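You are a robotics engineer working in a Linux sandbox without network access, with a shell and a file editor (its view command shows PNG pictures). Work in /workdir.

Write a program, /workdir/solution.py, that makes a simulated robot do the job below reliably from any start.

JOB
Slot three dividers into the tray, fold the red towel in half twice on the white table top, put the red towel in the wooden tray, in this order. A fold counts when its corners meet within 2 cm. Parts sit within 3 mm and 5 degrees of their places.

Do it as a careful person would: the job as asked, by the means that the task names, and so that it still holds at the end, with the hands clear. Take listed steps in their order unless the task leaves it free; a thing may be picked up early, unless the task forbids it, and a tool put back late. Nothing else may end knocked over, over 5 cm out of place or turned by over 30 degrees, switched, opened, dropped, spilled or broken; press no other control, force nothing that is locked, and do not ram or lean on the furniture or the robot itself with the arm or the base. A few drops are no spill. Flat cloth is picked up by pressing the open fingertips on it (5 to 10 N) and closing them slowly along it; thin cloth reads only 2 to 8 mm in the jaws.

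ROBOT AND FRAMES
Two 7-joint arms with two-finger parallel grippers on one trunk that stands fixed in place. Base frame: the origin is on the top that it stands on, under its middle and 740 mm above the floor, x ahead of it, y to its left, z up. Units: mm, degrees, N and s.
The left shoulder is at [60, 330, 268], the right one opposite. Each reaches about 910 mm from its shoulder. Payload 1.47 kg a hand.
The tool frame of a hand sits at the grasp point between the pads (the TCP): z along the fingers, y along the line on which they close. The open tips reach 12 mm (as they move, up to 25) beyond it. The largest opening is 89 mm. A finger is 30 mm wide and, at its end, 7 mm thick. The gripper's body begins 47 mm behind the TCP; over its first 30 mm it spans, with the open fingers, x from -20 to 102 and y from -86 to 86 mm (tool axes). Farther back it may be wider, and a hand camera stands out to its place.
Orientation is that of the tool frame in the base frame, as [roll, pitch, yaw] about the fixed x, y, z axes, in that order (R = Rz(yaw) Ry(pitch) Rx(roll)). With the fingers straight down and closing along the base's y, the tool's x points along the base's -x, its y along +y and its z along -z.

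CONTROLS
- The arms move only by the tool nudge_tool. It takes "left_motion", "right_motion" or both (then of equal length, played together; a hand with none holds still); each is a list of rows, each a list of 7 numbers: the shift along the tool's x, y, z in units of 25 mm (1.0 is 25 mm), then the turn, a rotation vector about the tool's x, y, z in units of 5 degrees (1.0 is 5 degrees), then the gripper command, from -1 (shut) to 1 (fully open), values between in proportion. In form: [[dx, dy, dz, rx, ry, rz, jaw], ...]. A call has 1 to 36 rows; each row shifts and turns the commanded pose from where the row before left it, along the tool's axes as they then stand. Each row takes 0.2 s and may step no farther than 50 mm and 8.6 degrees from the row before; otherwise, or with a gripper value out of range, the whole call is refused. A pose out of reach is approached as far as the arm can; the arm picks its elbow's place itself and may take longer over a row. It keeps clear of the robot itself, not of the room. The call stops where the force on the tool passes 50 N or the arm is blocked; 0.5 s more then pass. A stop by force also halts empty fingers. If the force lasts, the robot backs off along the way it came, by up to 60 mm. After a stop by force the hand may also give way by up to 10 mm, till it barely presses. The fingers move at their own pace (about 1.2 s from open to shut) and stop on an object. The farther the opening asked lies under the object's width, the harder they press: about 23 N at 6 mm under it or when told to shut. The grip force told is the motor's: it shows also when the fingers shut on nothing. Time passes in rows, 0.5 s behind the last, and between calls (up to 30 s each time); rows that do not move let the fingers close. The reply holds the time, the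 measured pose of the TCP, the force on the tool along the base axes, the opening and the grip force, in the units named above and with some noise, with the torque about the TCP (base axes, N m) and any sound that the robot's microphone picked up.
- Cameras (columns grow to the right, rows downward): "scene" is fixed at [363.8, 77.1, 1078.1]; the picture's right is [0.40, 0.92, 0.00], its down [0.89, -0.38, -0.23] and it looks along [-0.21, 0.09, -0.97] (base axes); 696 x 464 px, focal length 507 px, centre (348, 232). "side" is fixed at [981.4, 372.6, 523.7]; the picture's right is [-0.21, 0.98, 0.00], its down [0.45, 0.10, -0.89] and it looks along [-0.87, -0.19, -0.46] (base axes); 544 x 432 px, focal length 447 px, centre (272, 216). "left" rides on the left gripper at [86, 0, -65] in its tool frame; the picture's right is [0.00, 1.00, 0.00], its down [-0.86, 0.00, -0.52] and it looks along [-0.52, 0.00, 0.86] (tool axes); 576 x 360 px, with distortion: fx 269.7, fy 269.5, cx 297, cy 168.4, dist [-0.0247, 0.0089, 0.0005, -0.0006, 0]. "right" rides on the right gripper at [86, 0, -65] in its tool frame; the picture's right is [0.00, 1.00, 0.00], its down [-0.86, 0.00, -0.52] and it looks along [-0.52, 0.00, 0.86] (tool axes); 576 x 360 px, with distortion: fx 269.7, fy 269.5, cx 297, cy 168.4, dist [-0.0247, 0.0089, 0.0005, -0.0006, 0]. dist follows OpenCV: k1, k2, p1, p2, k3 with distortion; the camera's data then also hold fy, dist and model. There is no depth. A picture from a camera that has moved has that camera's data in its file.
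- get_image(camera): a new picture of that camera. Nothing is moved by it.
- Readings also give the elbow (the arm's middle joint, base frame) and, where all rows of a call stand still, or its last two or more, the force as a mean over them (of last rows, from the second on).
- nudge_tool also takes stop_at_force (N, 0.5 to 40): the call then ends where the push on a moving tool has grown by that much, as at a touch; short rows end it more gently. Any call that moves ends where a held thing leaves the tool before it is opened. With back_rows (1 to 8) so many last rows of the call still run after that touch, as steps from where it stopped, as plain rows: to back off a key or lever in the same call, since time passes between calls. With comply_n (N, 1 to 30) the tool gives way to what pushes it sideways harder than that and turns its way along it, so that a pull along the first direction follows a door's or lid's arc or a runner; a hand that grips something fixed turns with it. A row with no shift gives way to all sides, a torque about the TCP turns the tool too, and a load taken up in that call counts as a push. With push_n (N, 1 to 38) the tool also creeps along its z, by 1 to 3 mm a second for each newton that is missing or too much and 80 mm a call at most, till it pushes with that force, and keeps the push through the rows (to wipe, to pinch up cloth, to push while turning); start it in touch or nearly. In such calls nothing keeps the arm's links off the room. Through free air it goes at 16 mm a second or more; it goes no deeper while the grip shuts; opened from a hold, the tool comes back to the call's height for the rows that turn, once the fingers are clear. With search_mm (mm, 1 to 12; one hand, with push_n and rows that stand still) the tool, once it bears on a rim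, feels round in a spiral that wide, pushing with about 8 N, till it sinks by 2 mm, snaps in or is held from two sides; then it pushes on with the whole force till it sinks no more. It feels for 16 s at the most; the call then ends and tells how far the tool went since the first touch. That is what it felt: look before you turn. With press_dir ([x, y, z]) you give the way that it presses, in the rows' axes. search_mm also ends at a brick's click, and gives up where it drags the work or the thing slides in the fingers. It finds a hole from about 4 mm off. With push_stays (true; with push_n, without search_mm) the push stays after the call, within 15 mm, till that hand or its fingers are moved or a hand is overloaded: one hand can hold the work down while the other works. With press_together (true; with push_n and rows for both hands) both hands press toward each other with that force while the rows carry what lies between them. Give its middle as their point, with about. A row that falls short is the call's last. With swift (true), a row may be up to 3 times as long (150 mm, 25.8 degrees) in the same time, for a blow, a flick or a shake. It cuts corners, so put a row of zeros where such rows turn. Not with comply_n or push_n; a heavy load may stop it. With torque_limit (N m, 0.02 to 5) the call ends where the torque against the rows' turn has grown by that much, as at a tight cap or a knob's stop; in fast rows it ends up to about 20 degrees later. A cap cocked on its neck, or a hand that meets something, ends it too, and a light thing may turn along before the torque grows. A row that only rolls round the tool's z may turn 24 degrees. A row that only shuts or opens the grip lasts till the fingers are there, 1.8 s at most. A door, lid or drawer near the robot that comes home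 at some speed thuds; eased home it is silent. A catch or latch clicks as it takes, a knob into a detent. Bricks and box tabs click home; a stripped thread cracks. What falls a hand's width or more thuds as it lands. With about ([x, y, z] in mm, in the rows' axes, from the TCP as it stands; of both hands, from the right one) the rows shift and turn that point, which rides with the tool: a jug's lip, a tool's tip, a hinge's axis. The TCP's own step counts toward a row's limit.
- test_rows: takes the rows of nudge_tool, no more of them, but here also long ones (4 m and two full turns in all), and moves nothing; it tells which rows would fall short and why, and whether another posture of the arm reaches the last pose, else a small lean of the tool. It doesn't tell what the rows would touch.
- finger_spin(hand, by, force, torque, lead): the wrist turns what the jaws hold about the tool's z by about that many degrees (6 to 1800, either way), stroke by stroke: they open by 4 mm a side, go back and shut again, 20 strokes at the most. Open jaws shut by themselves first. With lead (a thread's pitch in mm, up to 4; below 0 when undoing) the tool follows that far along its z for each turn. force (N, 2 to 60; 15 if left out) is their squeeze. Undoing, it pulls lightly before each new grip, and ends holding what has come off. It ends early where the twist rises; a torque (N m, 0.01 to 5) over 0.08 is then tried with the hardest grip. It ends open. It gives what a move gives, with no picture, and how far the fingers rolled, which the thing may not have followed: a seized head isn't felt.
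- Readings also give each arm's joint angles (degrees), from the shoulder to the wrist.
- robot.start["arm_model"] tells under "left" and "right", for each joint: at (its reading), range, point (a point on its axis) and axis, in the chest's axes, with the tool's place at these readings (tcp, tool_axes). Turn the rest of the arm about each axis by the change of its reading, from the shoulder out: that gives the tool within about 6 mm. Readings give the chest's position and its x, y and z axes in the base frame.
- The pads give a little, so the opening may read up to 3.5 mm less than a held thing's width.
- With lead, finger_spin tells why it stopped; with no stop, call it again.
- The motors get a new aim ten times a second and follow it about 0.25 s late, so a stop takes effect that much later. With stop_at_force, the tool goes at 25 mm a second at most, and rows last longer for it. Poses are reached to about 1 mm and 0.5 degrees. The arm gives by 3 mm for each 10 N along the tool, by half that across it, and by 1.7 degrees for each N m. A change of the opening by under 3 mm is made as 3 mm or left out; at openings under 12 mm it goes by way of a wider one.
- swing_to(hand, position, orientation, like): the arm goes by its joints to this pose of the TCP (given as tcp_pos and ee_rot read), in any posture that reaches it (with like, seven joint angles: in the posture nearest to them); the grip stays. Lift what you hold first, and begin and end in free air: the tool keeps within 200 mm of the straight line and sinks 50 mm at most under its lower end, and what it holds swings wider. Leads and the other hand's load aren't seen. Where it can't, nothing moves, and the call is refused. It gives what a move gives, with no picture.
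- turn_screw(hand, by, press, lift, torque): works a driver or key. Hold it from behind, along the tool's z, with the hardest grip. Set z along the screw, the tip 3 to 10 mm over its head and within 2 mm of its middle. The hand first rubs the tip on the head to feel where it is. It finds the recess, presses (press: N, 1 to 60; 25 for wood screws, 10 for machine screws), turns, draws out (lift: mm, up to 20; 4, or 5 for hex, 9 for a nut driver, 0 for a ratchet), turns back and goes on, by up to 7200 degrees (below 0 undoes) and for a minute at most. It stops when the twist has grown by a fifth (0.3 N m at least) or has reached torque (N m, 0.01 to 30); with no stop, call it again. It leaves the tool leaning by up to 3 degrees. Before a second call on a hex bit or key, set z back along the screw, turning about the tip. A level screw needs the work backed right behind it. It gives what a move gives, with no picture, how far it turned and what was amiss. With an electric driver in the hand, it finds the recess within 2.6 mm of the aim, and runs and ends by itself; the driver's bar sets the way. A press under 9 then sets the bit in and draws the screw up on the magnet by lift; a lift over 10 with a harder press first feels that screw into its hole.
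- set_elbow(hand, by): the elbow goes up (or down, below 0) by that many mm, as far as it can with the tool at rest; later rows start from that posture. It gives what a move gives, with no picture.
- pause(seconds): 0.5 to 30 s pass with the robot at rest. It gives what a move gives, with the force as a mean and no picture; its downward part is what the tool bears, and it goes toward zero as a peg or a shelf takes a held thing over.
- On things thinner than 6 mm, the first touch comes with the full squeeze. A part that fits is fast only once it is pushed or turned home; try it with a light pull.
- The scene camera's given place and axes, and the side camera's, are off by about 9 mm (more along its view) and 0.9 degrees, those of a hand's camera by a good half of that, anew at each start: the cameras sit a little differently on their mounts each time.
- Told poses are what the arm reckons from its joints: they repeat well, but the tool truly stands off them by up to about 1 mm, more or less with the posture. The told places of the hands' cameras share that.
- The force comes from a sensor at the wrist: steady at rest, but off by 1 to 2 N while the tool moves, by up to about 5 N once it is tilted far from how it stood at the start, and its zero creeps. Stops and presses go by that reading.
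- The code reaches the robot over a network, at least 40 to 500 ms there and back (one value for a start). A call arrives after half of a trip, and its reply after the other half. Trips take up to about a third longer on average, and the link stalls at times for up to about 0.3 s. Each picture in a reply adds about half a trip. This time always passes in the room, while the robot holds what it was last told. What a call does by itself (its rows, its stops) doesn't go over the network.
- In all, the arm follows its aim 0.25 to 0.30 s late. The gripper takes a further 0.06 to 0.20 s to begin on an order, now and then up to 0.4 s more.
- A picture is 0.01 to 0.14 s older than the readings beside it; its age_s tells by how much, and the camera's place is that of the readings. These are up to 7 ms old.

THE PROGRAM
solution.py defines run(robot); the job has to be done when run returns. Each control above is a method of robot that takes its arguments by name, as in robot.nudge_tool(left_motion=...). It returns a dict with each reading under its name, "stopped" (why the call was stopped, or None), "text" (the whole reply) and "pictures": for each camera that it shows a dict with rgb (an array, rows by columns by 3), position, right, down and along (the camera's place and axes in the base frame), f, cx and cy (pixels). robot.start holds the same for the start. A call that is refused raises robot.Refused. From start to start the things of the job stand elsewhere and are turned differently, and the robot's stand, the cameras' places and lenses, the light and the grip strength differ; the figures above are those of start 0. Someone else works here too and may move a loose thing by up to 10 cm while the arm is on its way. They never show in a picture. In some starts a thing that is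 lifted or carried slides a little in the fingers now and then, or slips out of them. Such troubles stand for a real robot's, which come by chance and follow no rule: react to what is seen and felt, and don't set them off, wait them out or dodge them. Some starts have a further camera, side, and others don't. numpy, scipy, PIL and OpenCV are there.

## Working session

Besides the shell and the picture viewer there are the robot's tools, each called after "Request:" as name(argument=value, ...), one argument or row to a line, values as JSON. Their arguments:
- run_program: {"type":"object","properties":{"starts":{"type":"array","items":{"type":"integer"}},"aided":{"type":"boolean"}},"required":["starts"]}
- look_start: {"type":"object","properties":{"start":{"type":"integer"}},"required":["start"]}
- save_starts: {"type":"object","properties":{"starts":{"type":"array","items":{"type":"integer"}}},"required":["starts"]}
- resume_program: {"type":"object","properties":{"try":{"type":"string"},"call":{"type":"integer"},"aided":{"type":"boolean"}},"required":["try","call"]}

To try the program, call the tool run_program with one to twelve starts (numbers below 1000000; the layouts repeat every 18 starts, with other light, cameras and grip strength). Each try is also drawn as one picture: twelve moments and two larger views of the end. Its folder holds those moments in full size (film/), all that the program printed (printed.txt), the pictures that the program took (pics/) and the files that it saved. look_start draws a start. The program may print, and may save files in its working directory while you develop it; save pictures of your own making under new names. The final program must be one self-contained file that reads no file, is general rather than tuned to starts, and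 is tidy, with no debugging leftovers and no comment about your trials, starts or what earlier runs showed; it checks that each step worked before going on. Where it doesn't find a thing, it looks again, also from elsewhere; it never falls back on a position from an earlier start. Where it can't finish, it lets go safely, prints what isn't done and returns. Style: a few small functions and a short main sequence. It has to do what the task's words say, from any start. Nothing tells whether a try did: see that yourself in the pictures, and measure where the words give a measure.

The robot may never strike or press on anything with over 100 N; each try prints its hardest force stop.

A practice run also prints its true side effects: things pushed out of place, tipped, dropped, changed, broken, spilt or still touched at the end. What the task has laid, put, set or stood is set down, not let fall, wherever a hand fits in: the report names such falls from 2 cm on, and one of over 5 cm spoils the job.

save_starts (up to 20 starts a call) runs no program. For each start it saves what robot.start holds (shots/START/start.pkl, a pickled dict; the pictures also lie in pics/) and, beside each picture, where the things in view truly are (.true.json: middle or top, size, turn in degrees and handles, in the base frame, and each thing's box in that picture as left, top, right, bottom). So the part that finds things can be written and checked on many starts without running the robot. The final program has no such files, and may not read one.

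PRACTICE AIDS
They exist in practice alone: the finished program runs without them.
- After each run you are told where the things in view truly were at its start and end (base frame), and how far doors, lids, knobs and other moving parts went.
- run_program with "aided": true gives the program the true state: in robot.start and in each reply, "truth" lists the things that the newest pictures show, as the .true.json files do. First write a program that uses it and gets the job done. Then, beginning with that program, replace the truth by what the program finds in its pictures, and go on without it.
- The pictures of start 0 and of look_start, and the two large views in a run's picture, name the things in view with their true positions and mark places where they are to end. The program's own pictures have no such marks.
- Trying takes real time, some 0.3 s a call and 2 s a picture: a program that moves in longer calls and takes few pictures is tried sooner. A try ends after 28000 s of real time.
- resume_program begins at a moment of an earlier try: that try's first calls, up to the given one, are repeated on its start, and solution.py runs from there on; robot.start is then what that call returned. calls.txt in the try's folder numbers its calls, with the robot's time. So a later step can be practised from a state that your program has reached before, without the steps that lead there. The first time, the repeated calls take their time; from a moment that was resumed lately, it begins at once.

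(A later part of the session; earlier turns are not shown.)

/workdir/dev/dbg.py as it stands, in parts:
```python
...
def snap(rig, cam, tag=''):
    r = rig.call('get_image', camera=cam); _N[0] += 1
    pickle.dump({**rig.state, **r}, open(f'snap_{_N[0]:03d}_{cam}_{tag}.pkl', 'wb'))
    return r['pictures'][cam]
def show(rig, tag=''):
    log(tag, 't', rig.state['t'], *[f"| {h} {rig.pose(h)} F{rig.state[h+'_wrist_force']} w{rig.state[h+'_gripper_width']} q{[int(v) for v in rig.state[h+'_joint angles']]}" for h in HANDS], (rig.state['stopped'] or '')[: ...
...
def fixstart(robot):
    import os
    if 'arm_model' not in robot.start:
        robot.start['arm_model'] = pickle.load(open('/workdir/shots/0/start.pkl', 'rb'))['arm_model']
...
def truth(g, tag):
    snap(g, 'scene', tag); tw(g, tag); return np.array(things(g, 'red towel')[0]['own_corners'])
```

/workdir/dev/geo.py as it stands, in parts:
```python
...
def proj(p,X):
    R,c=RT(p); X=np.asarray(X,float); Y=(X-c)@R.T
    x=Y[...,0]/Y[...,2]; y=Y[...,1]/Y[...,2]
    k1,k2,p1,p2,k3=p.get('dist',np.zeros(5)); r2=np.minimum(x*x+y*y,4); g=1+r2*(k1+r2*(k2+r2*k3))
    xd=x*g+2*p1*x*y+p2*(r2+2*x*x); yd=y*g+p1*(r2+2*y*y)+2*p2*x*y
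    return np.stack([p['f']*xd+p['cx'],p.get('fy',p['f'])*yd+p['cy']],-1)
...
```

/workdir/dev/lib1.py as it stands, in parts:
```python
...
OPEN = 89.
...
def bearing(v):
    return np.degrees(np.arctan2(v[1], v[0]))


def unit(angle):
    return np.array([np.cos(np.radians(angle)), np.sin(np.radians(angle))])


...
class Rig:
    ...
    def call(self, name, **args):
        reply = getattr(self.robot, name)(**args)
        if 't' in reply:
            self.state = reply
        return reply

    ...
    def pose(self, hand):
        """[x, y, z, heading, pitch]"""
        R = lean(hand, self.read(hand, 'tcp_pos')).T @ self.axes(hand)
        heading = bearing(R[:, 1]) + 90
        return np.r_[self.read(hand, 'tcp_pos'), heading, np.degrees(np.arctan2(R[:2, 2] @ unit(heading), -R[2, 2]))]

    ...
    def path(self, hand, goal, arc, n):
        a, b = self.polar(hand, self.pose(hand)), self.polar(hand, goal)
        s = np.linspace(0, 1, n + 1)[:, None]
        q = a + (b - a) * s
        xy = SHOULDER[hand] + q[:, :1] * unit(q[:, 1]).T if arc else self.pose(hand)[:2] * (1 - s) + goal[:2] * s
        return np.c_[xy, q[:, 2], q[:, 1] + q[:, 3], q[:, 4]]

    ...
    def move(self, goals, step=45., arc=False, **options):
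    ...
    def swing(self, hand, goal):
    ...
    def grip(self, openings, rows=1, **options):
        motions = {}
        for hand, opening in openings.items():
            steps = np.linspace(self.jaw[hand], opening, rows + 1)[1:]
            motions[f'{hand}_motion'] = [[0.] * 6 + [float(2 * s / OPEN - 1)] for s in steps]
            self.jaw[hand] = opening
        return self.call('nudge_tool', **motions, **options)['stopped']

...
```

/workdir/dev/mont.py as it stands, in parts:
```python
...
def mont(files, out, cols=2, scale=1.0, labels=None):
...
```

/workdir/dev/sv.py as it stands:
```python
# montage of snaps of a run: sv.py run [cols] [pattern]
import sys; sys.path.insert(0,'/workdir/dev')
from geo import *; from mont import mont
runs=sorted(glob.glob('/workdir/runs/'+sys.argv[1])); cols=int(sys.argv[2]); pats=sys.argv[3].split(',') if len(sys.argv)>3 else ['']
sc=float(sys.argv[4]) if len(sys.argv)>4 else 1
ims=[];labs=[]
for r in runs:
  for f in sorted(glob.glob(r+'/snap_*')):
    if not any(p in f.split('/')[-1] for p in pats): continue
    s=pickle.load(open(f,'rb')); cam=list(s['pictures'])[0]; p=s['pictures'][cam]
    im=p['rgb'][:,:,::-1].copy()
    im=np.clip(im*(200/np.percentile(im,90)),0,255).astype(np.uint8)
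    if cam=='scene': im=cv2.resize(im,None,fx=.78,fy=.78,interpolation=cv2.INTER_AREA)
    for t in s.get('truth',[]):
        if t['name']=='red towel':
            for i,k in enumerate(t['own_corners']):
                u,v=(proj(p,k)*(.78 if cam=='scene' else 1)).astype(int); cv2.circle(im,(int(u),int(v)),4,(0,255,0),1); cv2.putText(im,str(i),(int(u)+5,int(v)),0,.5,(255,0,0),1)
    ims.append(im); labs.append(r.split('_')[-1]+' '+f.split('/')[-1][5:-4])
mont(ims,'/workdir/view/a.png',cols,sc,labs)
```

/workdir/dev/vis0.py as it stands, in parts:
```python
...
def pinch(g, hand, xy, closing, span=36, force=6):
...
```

View /workdir/start0/pics/000_scene.png

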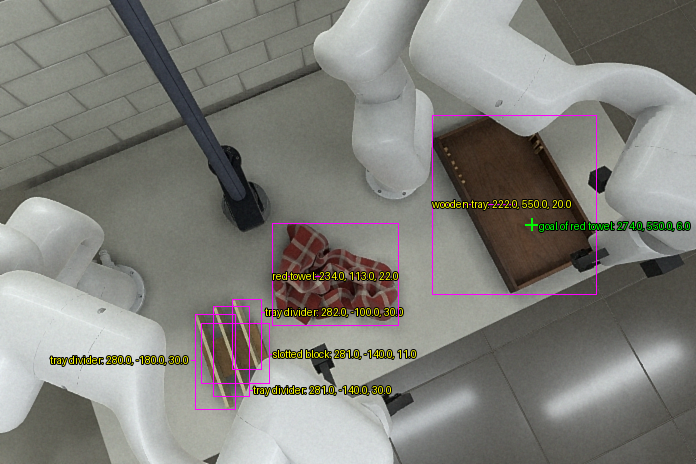

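```bash
cd /workdir; python3 - <<'E'
import json,glob
t=json.load(open(glob.glob('shots/0/pics/*scene*.true.json')[0]))
for x in (t if isinstance(t,list) else t.get('things',t)): print(x)
E
cat runs/015_start16/log.txt | cut -c1-260; ls runs/015_start16; cat dev/geo.py dev/mont.py
```

```text
{'name': 'tray divider', 'centre': [280.0, -180.0, 30.0], 'size': [198.0, 6.0, 48.0], 'yaw': 178.0, 'tilt': 0, 'foot_top_z': [6.0, 54.0], 'box': [195, 314, 235, 409]}
{'name': 'tray divider', 'centre': [281.0, -140.0, 30.0], 'size': [198.0, 6.0, 48.0], 'yaw': 178.0, 'tilt': 0, 'foot_top_z': [6.0, 54.0], 'box': [213, 306, 249, 396]}
{'name': 'tray divider', 'centre': [282.0, -100.0, 30.0], 'size': [198.0, 6.0, 48.0], 'yaw': 178.0, 'tilt': 0, 'foot_top_z': [6.0, 54.0], 'box': [232, 299, 261, 369]}
{'name': 'red towel', 'centre': [234.0, 113.0, 22.0], 'corners': [[70.0, 68.0, 1.0], [234.0, -25.0, 17.0], [349.0, 187.0, 27.0], [249.0, 229.0, 1.0]], 'top_z': 71.0, 'own_corners': [[336.0, 174.0, 1.0], [249.0, 229.0, 1.0], [83.0, 60.0, 1.0], [291.0, 15.0, 1.0]], 'lies_open': 0.28, 'box': [272, 223, 398, 325]}
{'name': 'white table top', 'top': [100.0, 200.0, 0.0], 'size': [1280.0, 680.0], 'yaw': 90.0}
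{'name': 'wooden tray', 'top': [274.0, 550.0, 6.0], 'size': [200.0, 255.0], 'yaw': 90.0}
{'name': 'wooden tray', 'centre': [222.0, 550.0, 20.0], 'size': [216.0, 376.0, 40.0], 'yaw': 90.0, 'tilt': 0, 'foot_top_z': [0.0, 40.0], 'box': [432, 115, 596, 294]}
{'name': 'slotted block', 'centre': [281.0, -140.0, 11.0], 'size': [80.0, 120.0, 22.0], 'yaw': 178.0, 'tilt': 0, 'foot_top_z': [0.0, 22.0], 'box': [201, 323, 269, 383]}
a t 133.0 ([[492, -62, 283], [428, -23, 31], [566, -412, 12], [502, -387, 276]], 0.16, 296.0)
a t 135.3 ([[413, -62, 234], [411, -32, 1], [545, -404, 1], [422, -386, 226]], 0.33, 247.0)
a t 138.5 ([[294, -63, 104], [420, -21, 1], [526, -401, 1], [298, -386, 98]], 0.66, 118.0)
a t 142.7 ([[233, -62, 9], [413, -10, 1], [520, -396, 1], [241, -385, 2]], 0.81, 24.0)
 t 142.7 | left [239.9 -46.3  34.9  -0.2   0. ] F[0.7, -1.3, 2.5] w2.0 q[63, 11, 0, 140, 0, 28, 64] | right [ 239.  -393.2   33.9   -0.1   -0.3] F[0.5, 0.7, -0.1] w2.5 q[20, -52, -65, 179, -65, 52, 19] 
open t 145.0 ([[229, -77, 10], [409, -9, 1], [519, -394, 1], [228, -390, 21]], 0.84, 33.0)
up t 147.1 ([[246, -96, 21], [409, -9, 1], [519, -394, 1], [220, -422, 22]], 0.87, 28.0)
 t 147.1 | left [239.7 -46.2 119.8   0.2   0.1] F[-0.1, -0.2, 0.0] w49.6 q[63, 0, 1, 137, 0, 43, 64] | right [ 240.  -393.9  119.6   -0.1    0.3] F[-0.1, 0.0, 0.0] w49.6 q[30, -58, -51, 164, -37, 78, 15] 
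 t 153.5 ([[246, -96, 21], [409, -9, 1], [519, -394, 1], [220, -422, 22]], 0.87, 28.0)
 t 159.6 ([[246, -96, 21], [409, -9, 1], [519, -394, 1], [220, -422, 22]], 0.87, 28.0)
calls.txt
film
film.png
log.txt
pics
printed.txt
snap_001_scene_a.pkl
snap_002_scene_a.pkl
snap_003_scene_a.pkl
snap_004_left_half.pkl
snap_005_right_half.pkl
snap_006_scene_a.pkl
snap_007_scene_open.pkl
snap_008_scene_up.pkl
snap_009_left_flat.pkl
snap_010_right_flat.pkl
solution.py
import numpy as np, cv2, pickle, json, glob
np.set_printoptions(precision=1, suppress=True, linewidth=160)
def K(p): return np.array([[p['f'],0,p['cx']],[0,p.get('fy',p['f']),p['cy']],[0,0,1.]])
def RT(p): return np.array([p['right'],p['down'],p['along']],float), np.array(p['position'],float)
def proj(p,X):
    R,c=RT(p); X=np.asarray(X,float); Y=(X-c)@R.T
    x=Y[...,0]/Y[...,2]; y=Y[...,1]/Y[...,2]
    k1,k2,p1,p2,k3=p.get('dist',np.zeros(5)); r2=np.minimum(x*x+y*y,4); g=1+r2*(k1+r2*(k2+r2*k3))
    xd=x*g+2*p1*x*y+p2*(r2+2*x*x); yd=y*g+p1*(r2+2*y*y)+2*p2*x*y
    return np.stack([p['f']*xd+p['cx'],p.get('fy',p['f'])*yd+p['cy']],-1)
def ray(p,uv):
    R,c=RT(p); uv=np.asarray(uv,float).reshape(-1,1,2)
    n=cv2.undistortPoints(uv,K(p),np.array(p.get('dist',np.zeros(5)),float)).reshape(-1,2)
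    return np.c_[n,np.ones(len(n))]@R
def hit(p,uv,z):
    d=ray(p,uv); c=RT(p)[1]; return c+d*((z-c[2])/d[:,2])[:,None]
def ortho(p,x0,x1,y0,y1,z,res=1.):
    xs=np.arange(x0,x1,res); ys=np.arange(y0,y1,res)
    X=np.stack(np.broadcast_arrays(xs[:,None],ys[None,:],np.array(float(z))),-1)
    uv=proj(p,X).astype(np.float32)
    return cv2.remap(np.ascontiguousarray(p['rgb'][:,:,::-1]),uv[...,0],uv[...,1],cv2.INTER_LINEAR)
def loadpic(path):
    p=json.load(open(path[:-4]+'.json')); p['rgb']=cv2.imread(path)[:,:,::-1].copy(); return p
import sys, cv2, numpy as np, os
def mont(files, out, cols=2, scale=1.0, labels=None):
    ims=[]
    for i,f in enumerate(files):
        im=cv2.imread(f) if isinstance(f,str) else f.copy()
        if scale!=1: im=cv2.resize(im,None,fx=scale,fy=scale,interpolation=cv2.INTER_CUBIC if scale>1 else cv2.INTER_AREA)
        lab=labels[i] if labels else (os.path.basename(f) if isinstance(f,str) else str(i))
        cv2.putText(im,lab,(5,16),0,.5,(0,255,255),1)
        ims.append(im)
    H=max(i.shape[0] for i in ims);W=max(i.shape[1] for i in ims)
    rows=(len(ims)+cols-1)//cols
    M=np.zeros((rows*H,cols*W,3),np.uint8)
    for k,i in enumerate(ims): M[k//cols*H:k//cols*H+i.shape[0],k%cols*W:k%cols*W+i.shape[1]]=i
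    cv2.imwrite(out,M)
if __name__=='__main__':
    mont(sys.argv[4:],sys.argv[1],int(sys.argv[2]),float(sys.argv[3]))
```

```bash
cd /workdir; python3 dev/sv.py '015_start16' 3 ''
```

```text
(no output)
```

View /workdir/view/a.png

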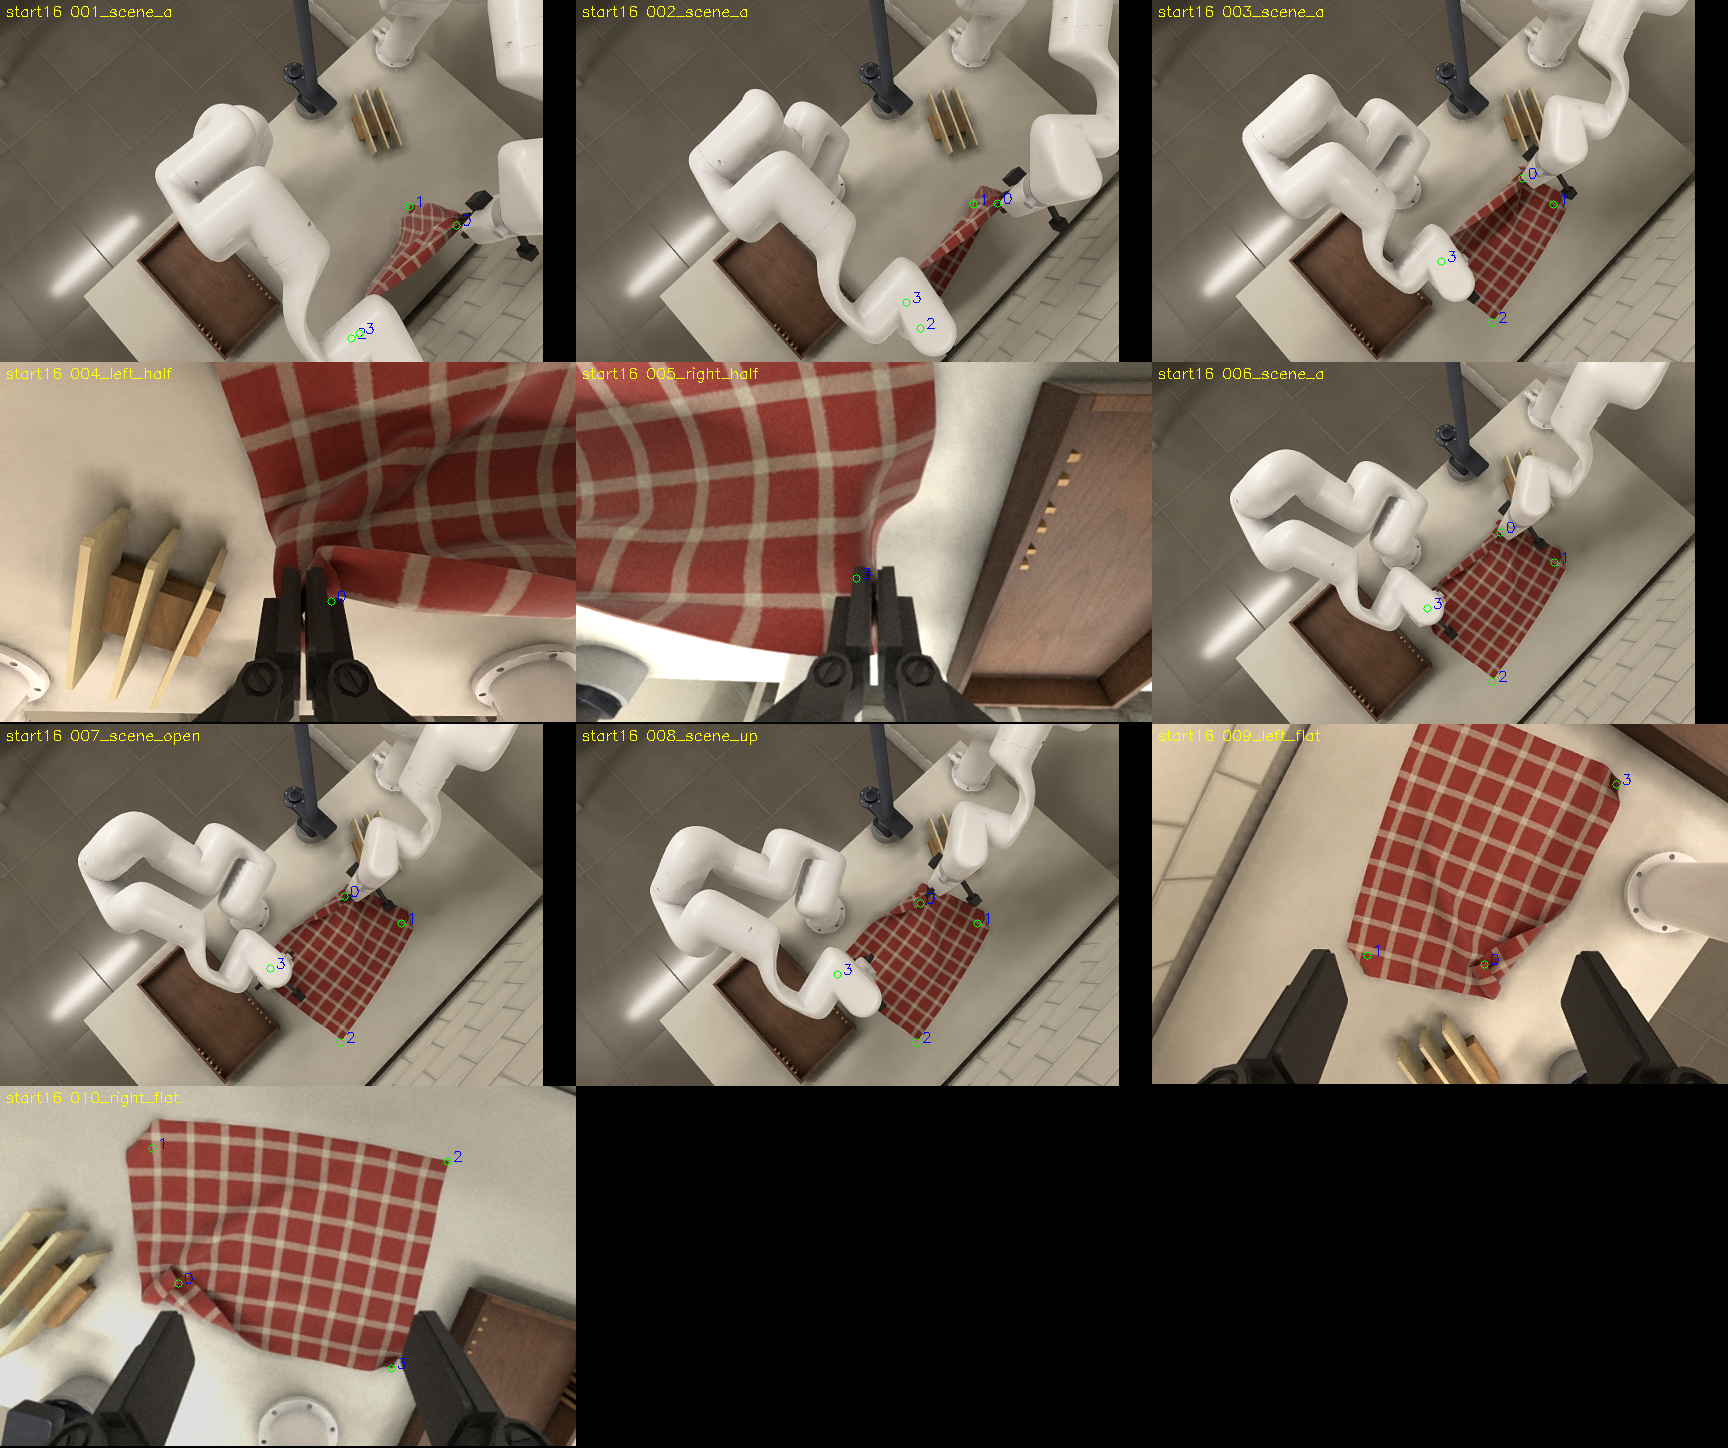

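```bash
cd /workdir; cat dev/e11.py | head -90; ls runs/012_start1 | grep snap; python3 dev/ov.py '012_*' 6 'left,right' 600 2
```

```text
def run(robot):
    g = Rig(robot); fixstart(robot)
    g.jaw = {'left': 0, 'right': 0}; sg = -1; side = {'left': 1, 'right': -1}
    def truth(tag):
        snap(g, 'scene', tag); tw(g, tag); return np.array(things(g, 'red towel')[0]['own_corners'])
    release(g, 'left')
    for span, inset, force in ((50, 34, 7), (60, 38, 8), (70, 45, 9)):
        C = truth('a')
        i = bearing((C[1] - C[0])[:2] / 280 + (C[3] - C[0])[:2] / 400)
        w = pinch(g, 'left', C[0, :2] + inset * unit(i), i, span, force); truth('p'); snap(g, 'left', 'pinched')
        if w > 1: break
        release(g, 'left')
    mid = sg * 200.
    def both(x, half, z, **o):
        return g.move({h: [x, mid + half * side[h], z, 0, 0] for h in HANDS}, **o)
    q = g.pose('left'); q[2] = 150; g.move({'left': q}, step=25)
    both(380, 150, 380, step=25); show(g, 'up'); truth('up')
    for k in range(12):
        both(380, 165 + 5 * k, 380, step=5); show(g, 'stretch')
        if g.read('left', 'wrist_force')[1] < -3: break
    truth('stretched')
    half = abs(g.pose('left')[1] - g.pose('right')[1]) / 2 - 5
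    both(380, half, 380); g.call('pause', seconds=2); truth('hang')
    for h in HANDS: snap(g, h, 'hang')
snap_001_left_heap.pkl
snap_002_scene_l0hang.pkl
snap_003_left_laid0.pkl
snap_004_scene_l1hang.pkl
snap_005_right_laid1.pkl
snap_006_scene_l2hang.pkl
snap_007_left_laid2.pkl
```

View /workdir/view/a.png

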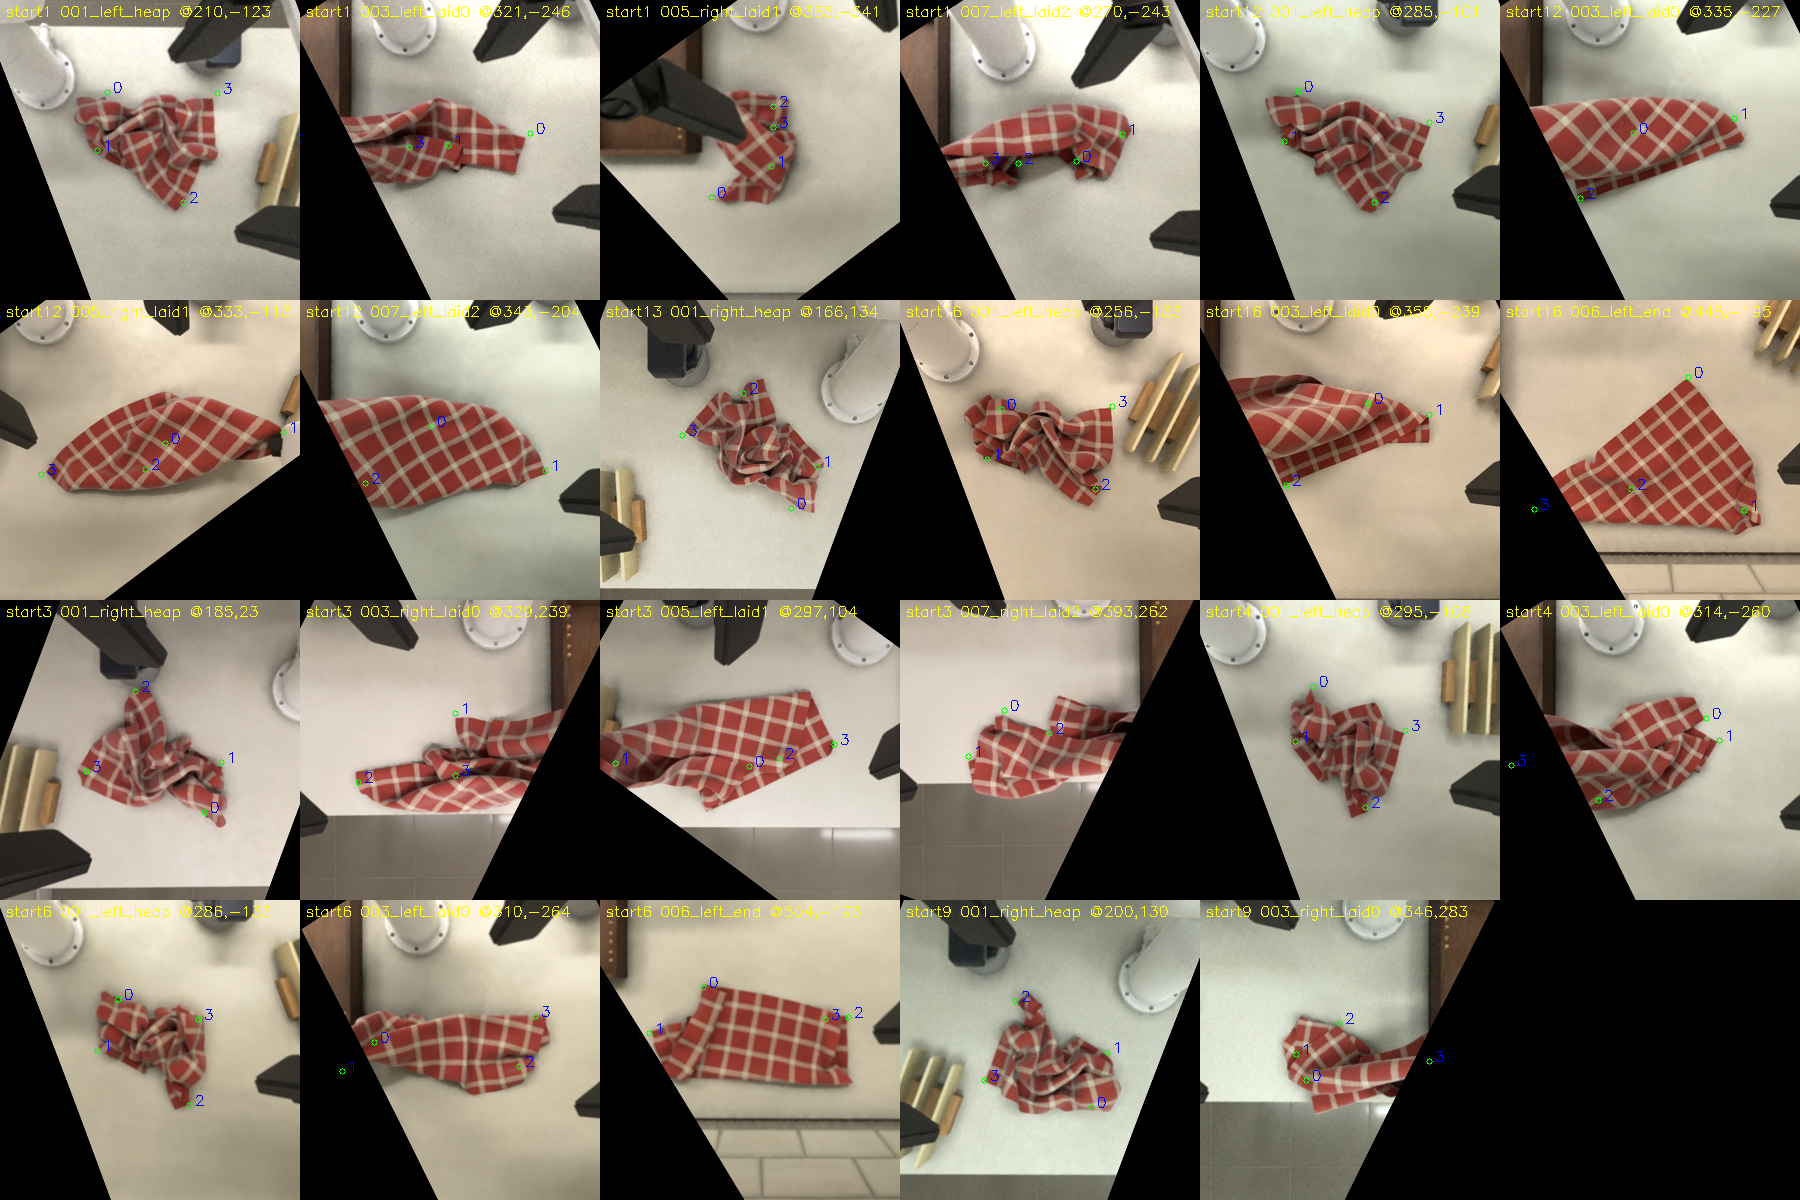

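```bash
cd /workdir; tail -5 runs/015_start16/calls.txt | cut -c1-200; cat > dev/e15.py <<'E'
def run(robot):
    g = Rig(robot); fixstart(robot)
    g.jaw = {'left': OPEN, 'right': OPEN}
    C = truth(g, 'a')
    i = bearing((C[1] - C[2])[:2] / 400 + (C[3] - C[2])[:2] / 300)
    xy = C[2, :2] + 38 * unit(i)
    g.swing('left', [430, -130, 120, -75, 25]); snap(g, 'left', 'before')
    w = pinch(g, 'right', xy, i + 90, 36, 7); truth(g, 'p'); snap(g, 'left', 'pinched'); snap(g, 'right', 'pinched')
    p = g.pose('right'); q = p.copy(); q[2] = 90; q[:2] += 15 * unit(i)
    g.move({'right': q}, step=15); show(g, 'up'); truth(g, 'up'); snap(g, 'left', 'up'); snap(g, 'right', 'up')
    g.call('pause', seconds=20)
    p[2] += 3
    g.move({'right': p}, step=15); truth(g, 'down')
    g.grip({'right': 36}); truth(g, 'open'); snap(g, 'left', 'open')
    p[2] = 130; g.move({'right': p}, step=15); truth(g, 'away'); g.grip({'right': OPEN}); snap(g, 'left', 'away'); snap(g, 'right', 'away')
    g.call('pause', seconds=20); truth(g, 'later'); snap(g, 'left', 'later')
E
cat dev/lib1.py dev/dbg.py dev/vis0.py dev/e15.py > solution.py
```

```text
78 156.1 s swing_to
79 157.7 s nudge_tool
80 159.6 s swing_to
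81 159.8 s get_image
82 161.8 s swing_to
```

Request:
resume_program(
  try="runs/015_start16",
  call=82,
  aided=true,
)

```text
start 16: the program ran to its end; ended at 233 s after 28 calls; force stops 0; side effects: none; picture: runs/018_start16/film.png
truly, at the start (base frame, mm): tray divider middle [202.0, 131.0, 30.0], turned -27.0 degrees; tray divider middle [184.0, 96.0, 30.0], turned -27.0 degrees; tray divider middle [166.0, 60.0, 30.0], turned -27.0 degrees; red towel middle [237.0, -160.0, 19.0], its own corners [[176.0, -231.0, 1.0], [275.0, -259.0, 1.0], [335.0, -42.0, 1.0], [170.0, -8.0, 1.0]], 27% lying open; white table top top [300.0, -250.0, 0.0], turned -90.0 degrees; wooden tray top [125.0, -600.0, 6.0], turned -90.0 degrees; wooden tray middle [178.0, -600.0, 20.0], turned -90.0 degrees; slotted block middle [184.0, 96.0, 11.0], turned -27.0 degrees
truly, at the end (base frame, mm): tray divider middle [202.0, 131.0, 30.0], turned -27.0 degrees; tray divider middle [184.0, 96.0, 30.0], turned -27.0 degrees; tray divider middle [166.0, 60.0, 30.0], turned -27.0 degrees; red towel middle [333.0, -213.0, 4.0], its own corners [[246.0, -100.0, 20.0], [415.0, -16.0, 1.0], [520.0, -397.0, 11.0], [229.0, -425.0, 22.0]], 85% lying open; white table top top [300.0, -250.0, 0.0], turned -90.0 degrees; wooden tray top [125.0, -600.0, 6.0], turned -90.0 degrees; slotted block middle [184.0, 96.0, 11.0], turned -27.0 degrees; wooden tray middle [178.0, -600.0, 20.0], turned -90.0 degrees
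```

```bash
cd /workdir; cut -c1-200 runs/018_start16/log.txt; python3 dev/sv.py '018_*' 3 'left,right'
```

```text
a t 161.8 ([[246, -96, 21], [409, -9, 1], [519, -394, 1], [220, -422, 22]], 0.87, 28.0)
touch t 170.9 | left [ 430.2 -129.9  120.5  -74.8   24.9] F[0.2, -0.1, 0.4] w88.8 q[49, 19, 0, 119, 28, 21, -49] | right [ 488.2 -372.6   26.8  -34.6   -0. ] F[-0.5, -0.1, 1.2] w35.6 q[-7, 14, 1, 137,
pinched t 176.5 | left [ 430.2 -129.9  120.5  -74.8   24.9] F[0.0, 0.0, 0.3] w88.8 q[49, 19, 0, 119, 28, 21, -49] | right [ 488.6 -373.1   26.5  -34.2    0.3] F[-0.9, -0.3, 7.6] w2.5 q[-7, 14, 1, 137,
p t 176.5 ([[246, -100, 20], [415, -16, 1], [517, -393, 18], [230, -424, 22]], 0.84, 30.0)
up t 179.5 | left [ 430.2 -130.   120.4  -74.8   24.9] F[0.1, 0.1, 0.4] w88.8 q[49, 19, 0, 119, 28, 21, -49] | right [ 475.2 -363.7   86.9  -34.1    0.2] F[0.4, -0.3, -0.5] w2.5 q[-6, 3, 1, 139, 0, 37
up t 179.5 ([[246, -100, 20], [415, -16, 1], [504, -383, 77], [233, -424, 22]], 0.82, 77.0)
down t 203.1 ([[246, -100, 20], [415, -16, 1], [517, -393, 20], [232, -425, 22]], 0.84, 30.0)
open t 205.2 ([[246, -100, 21], [415, -16, 1], [520, -397, 11], [229, -425, 22]], 0.85, 30.0)
away t 208.2 ([[246, -100, 20], [415, -16, 1], [520, -397, 11], [229, -425, 22]], 0.85, 30.0)
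later t 232.1 ([[246, -100, 20], [415, -16, 1], [520, -397, 11], [229, -425, 22]], 0.85, 30.0)
```

View /workdir/view/a.png

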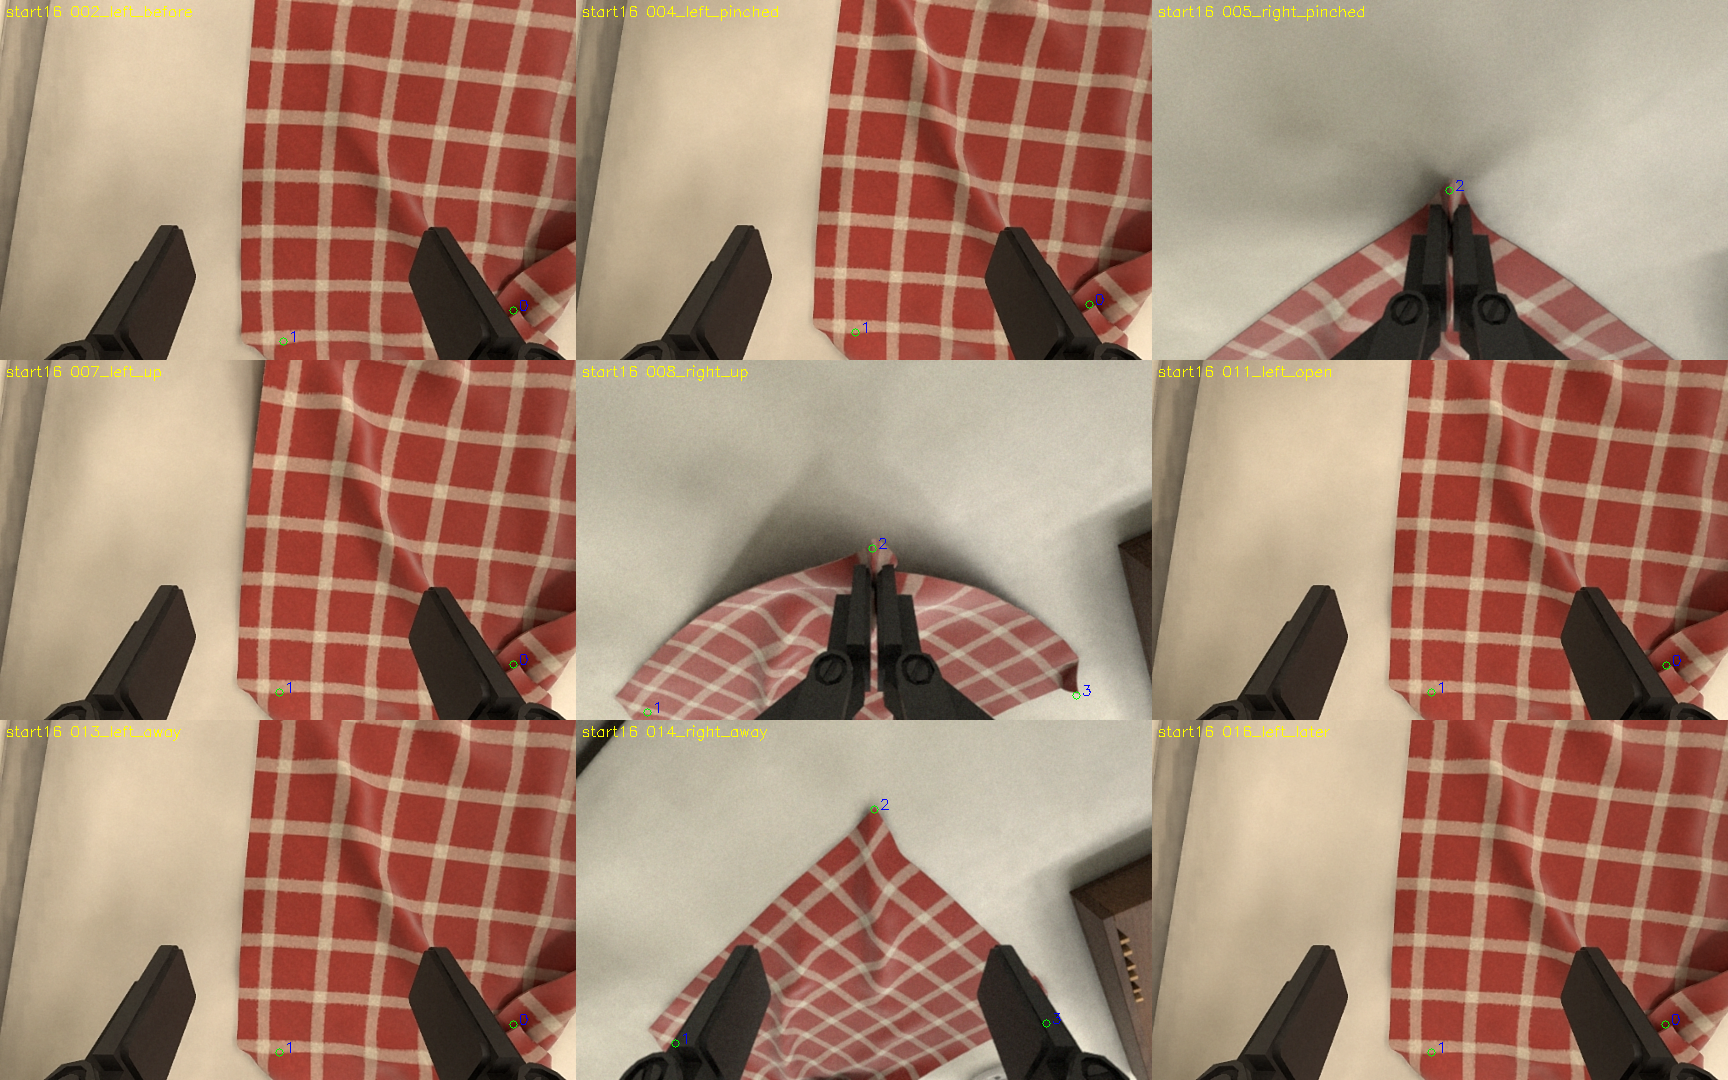

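```bash
cd /workdir; cat > dev/t1.py <<'E'
import sys; sys.path.insert(0,'/workdir/dev')
from geo import *; from mont import mont
from scipy.spatial.transform import Rotation
ims=[]
for s in (0,1,2,3):
  S=pickle.load(open(f'shots/{s}/start.pkl','rb'))
  for h in ('left','right'):
    p=S['pictures'][h]; R=Rotation.from_euler('xyz',S[h+'_ee_rot'],degrees=True).as_matrix(); t=np.array(S[h+'_tcp_pos'])
    print(s,h,R.T@(np.array(p['position'])-t),p['f'],p['cx'],p['cy'],np.round(np.array([p['right'],p['down'],p['along']])@R,3).tolist())
    im=p['rgb'][:,:,::-1].astype(float); im=np.clip(255*(im/np.percentile(im,85))**.6*.8,0,255).astype(np.uint8)
    im=cv2.resize(im,None,fx=2,fy=2,interpolation=cv2.INTER_CUBIC)
    for y in (-44.4,44.4):
      for x,z in ((15,12),(-15,12),(15,-30),(-15,-30)):
        u=(proj(p,t+R@[x,y,z])+.5)*2-.5; cv2.circle(im,tuple(u.round().astype(int).tolist()),2,(0,0,255),-1)
    ims.append(im[380:,130:1030])
mont(ims,'view/a.png',2)
E
python3 dev/t1.py
```

```text
0 left [ 86.2   0.3 -64.1] 269.7 297.0 168.4 [[-0.002, 1.0, 0.001], [-0.856, -0.001, -0.518], [-0.518, -0.002, 0.856]]
0 right [ 85.5  -0.4 -64.3] 269.7 297.0 168.4 [[-0.001, 1.0, 0.001], [-0.855, -0.001, -0.518], [-0.518, -0.001, 0.855]]
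1 left [ 87.7  -0.3 -63.1] 269.7 297.0 168.4 [[0.001, 1.0, -0.001], [-0.856, 0.0, -0.517], [-0.517, 0.001, 0.856]]
1 right [ 86.8  -0.5 -64.7] 269.7 297.0 168.4 [[0.001, 1.0, -0.001], [-0.857, 0.0, -0.516], [-0.516, 0.002, 0.857]]
2 left [ 86.    0.3 -64. ] 269.7 297.0 168.4 [[0.001, 1.0, -0.002], [-0.857, -0.0, -0.516], [-0.516, 0.003, 0.857]]
2 right [ 85.5  -0.4 -64.5] 269.7 297.0 168.4 [[0.002, 1.0, -0.002], [-0.856, 0.0, -0.516], [-0.516, 0.003, 0.856]]
3 left [ 86.   -0.1 -63.9] 269.7 297.0 168.4 [[0.002, 1.0, -0.001], [-0.855, 0.001, -0.519], [-0.519, 0.002, 0.855]]
3 right [ 86.4  -0.7 -64.4] 269.7 297.0 168.4 [[-0.0, 1.0, -0.001], [-0.855, -0.0, -0.519], [-0.519, 0.001, 0.855]]
```

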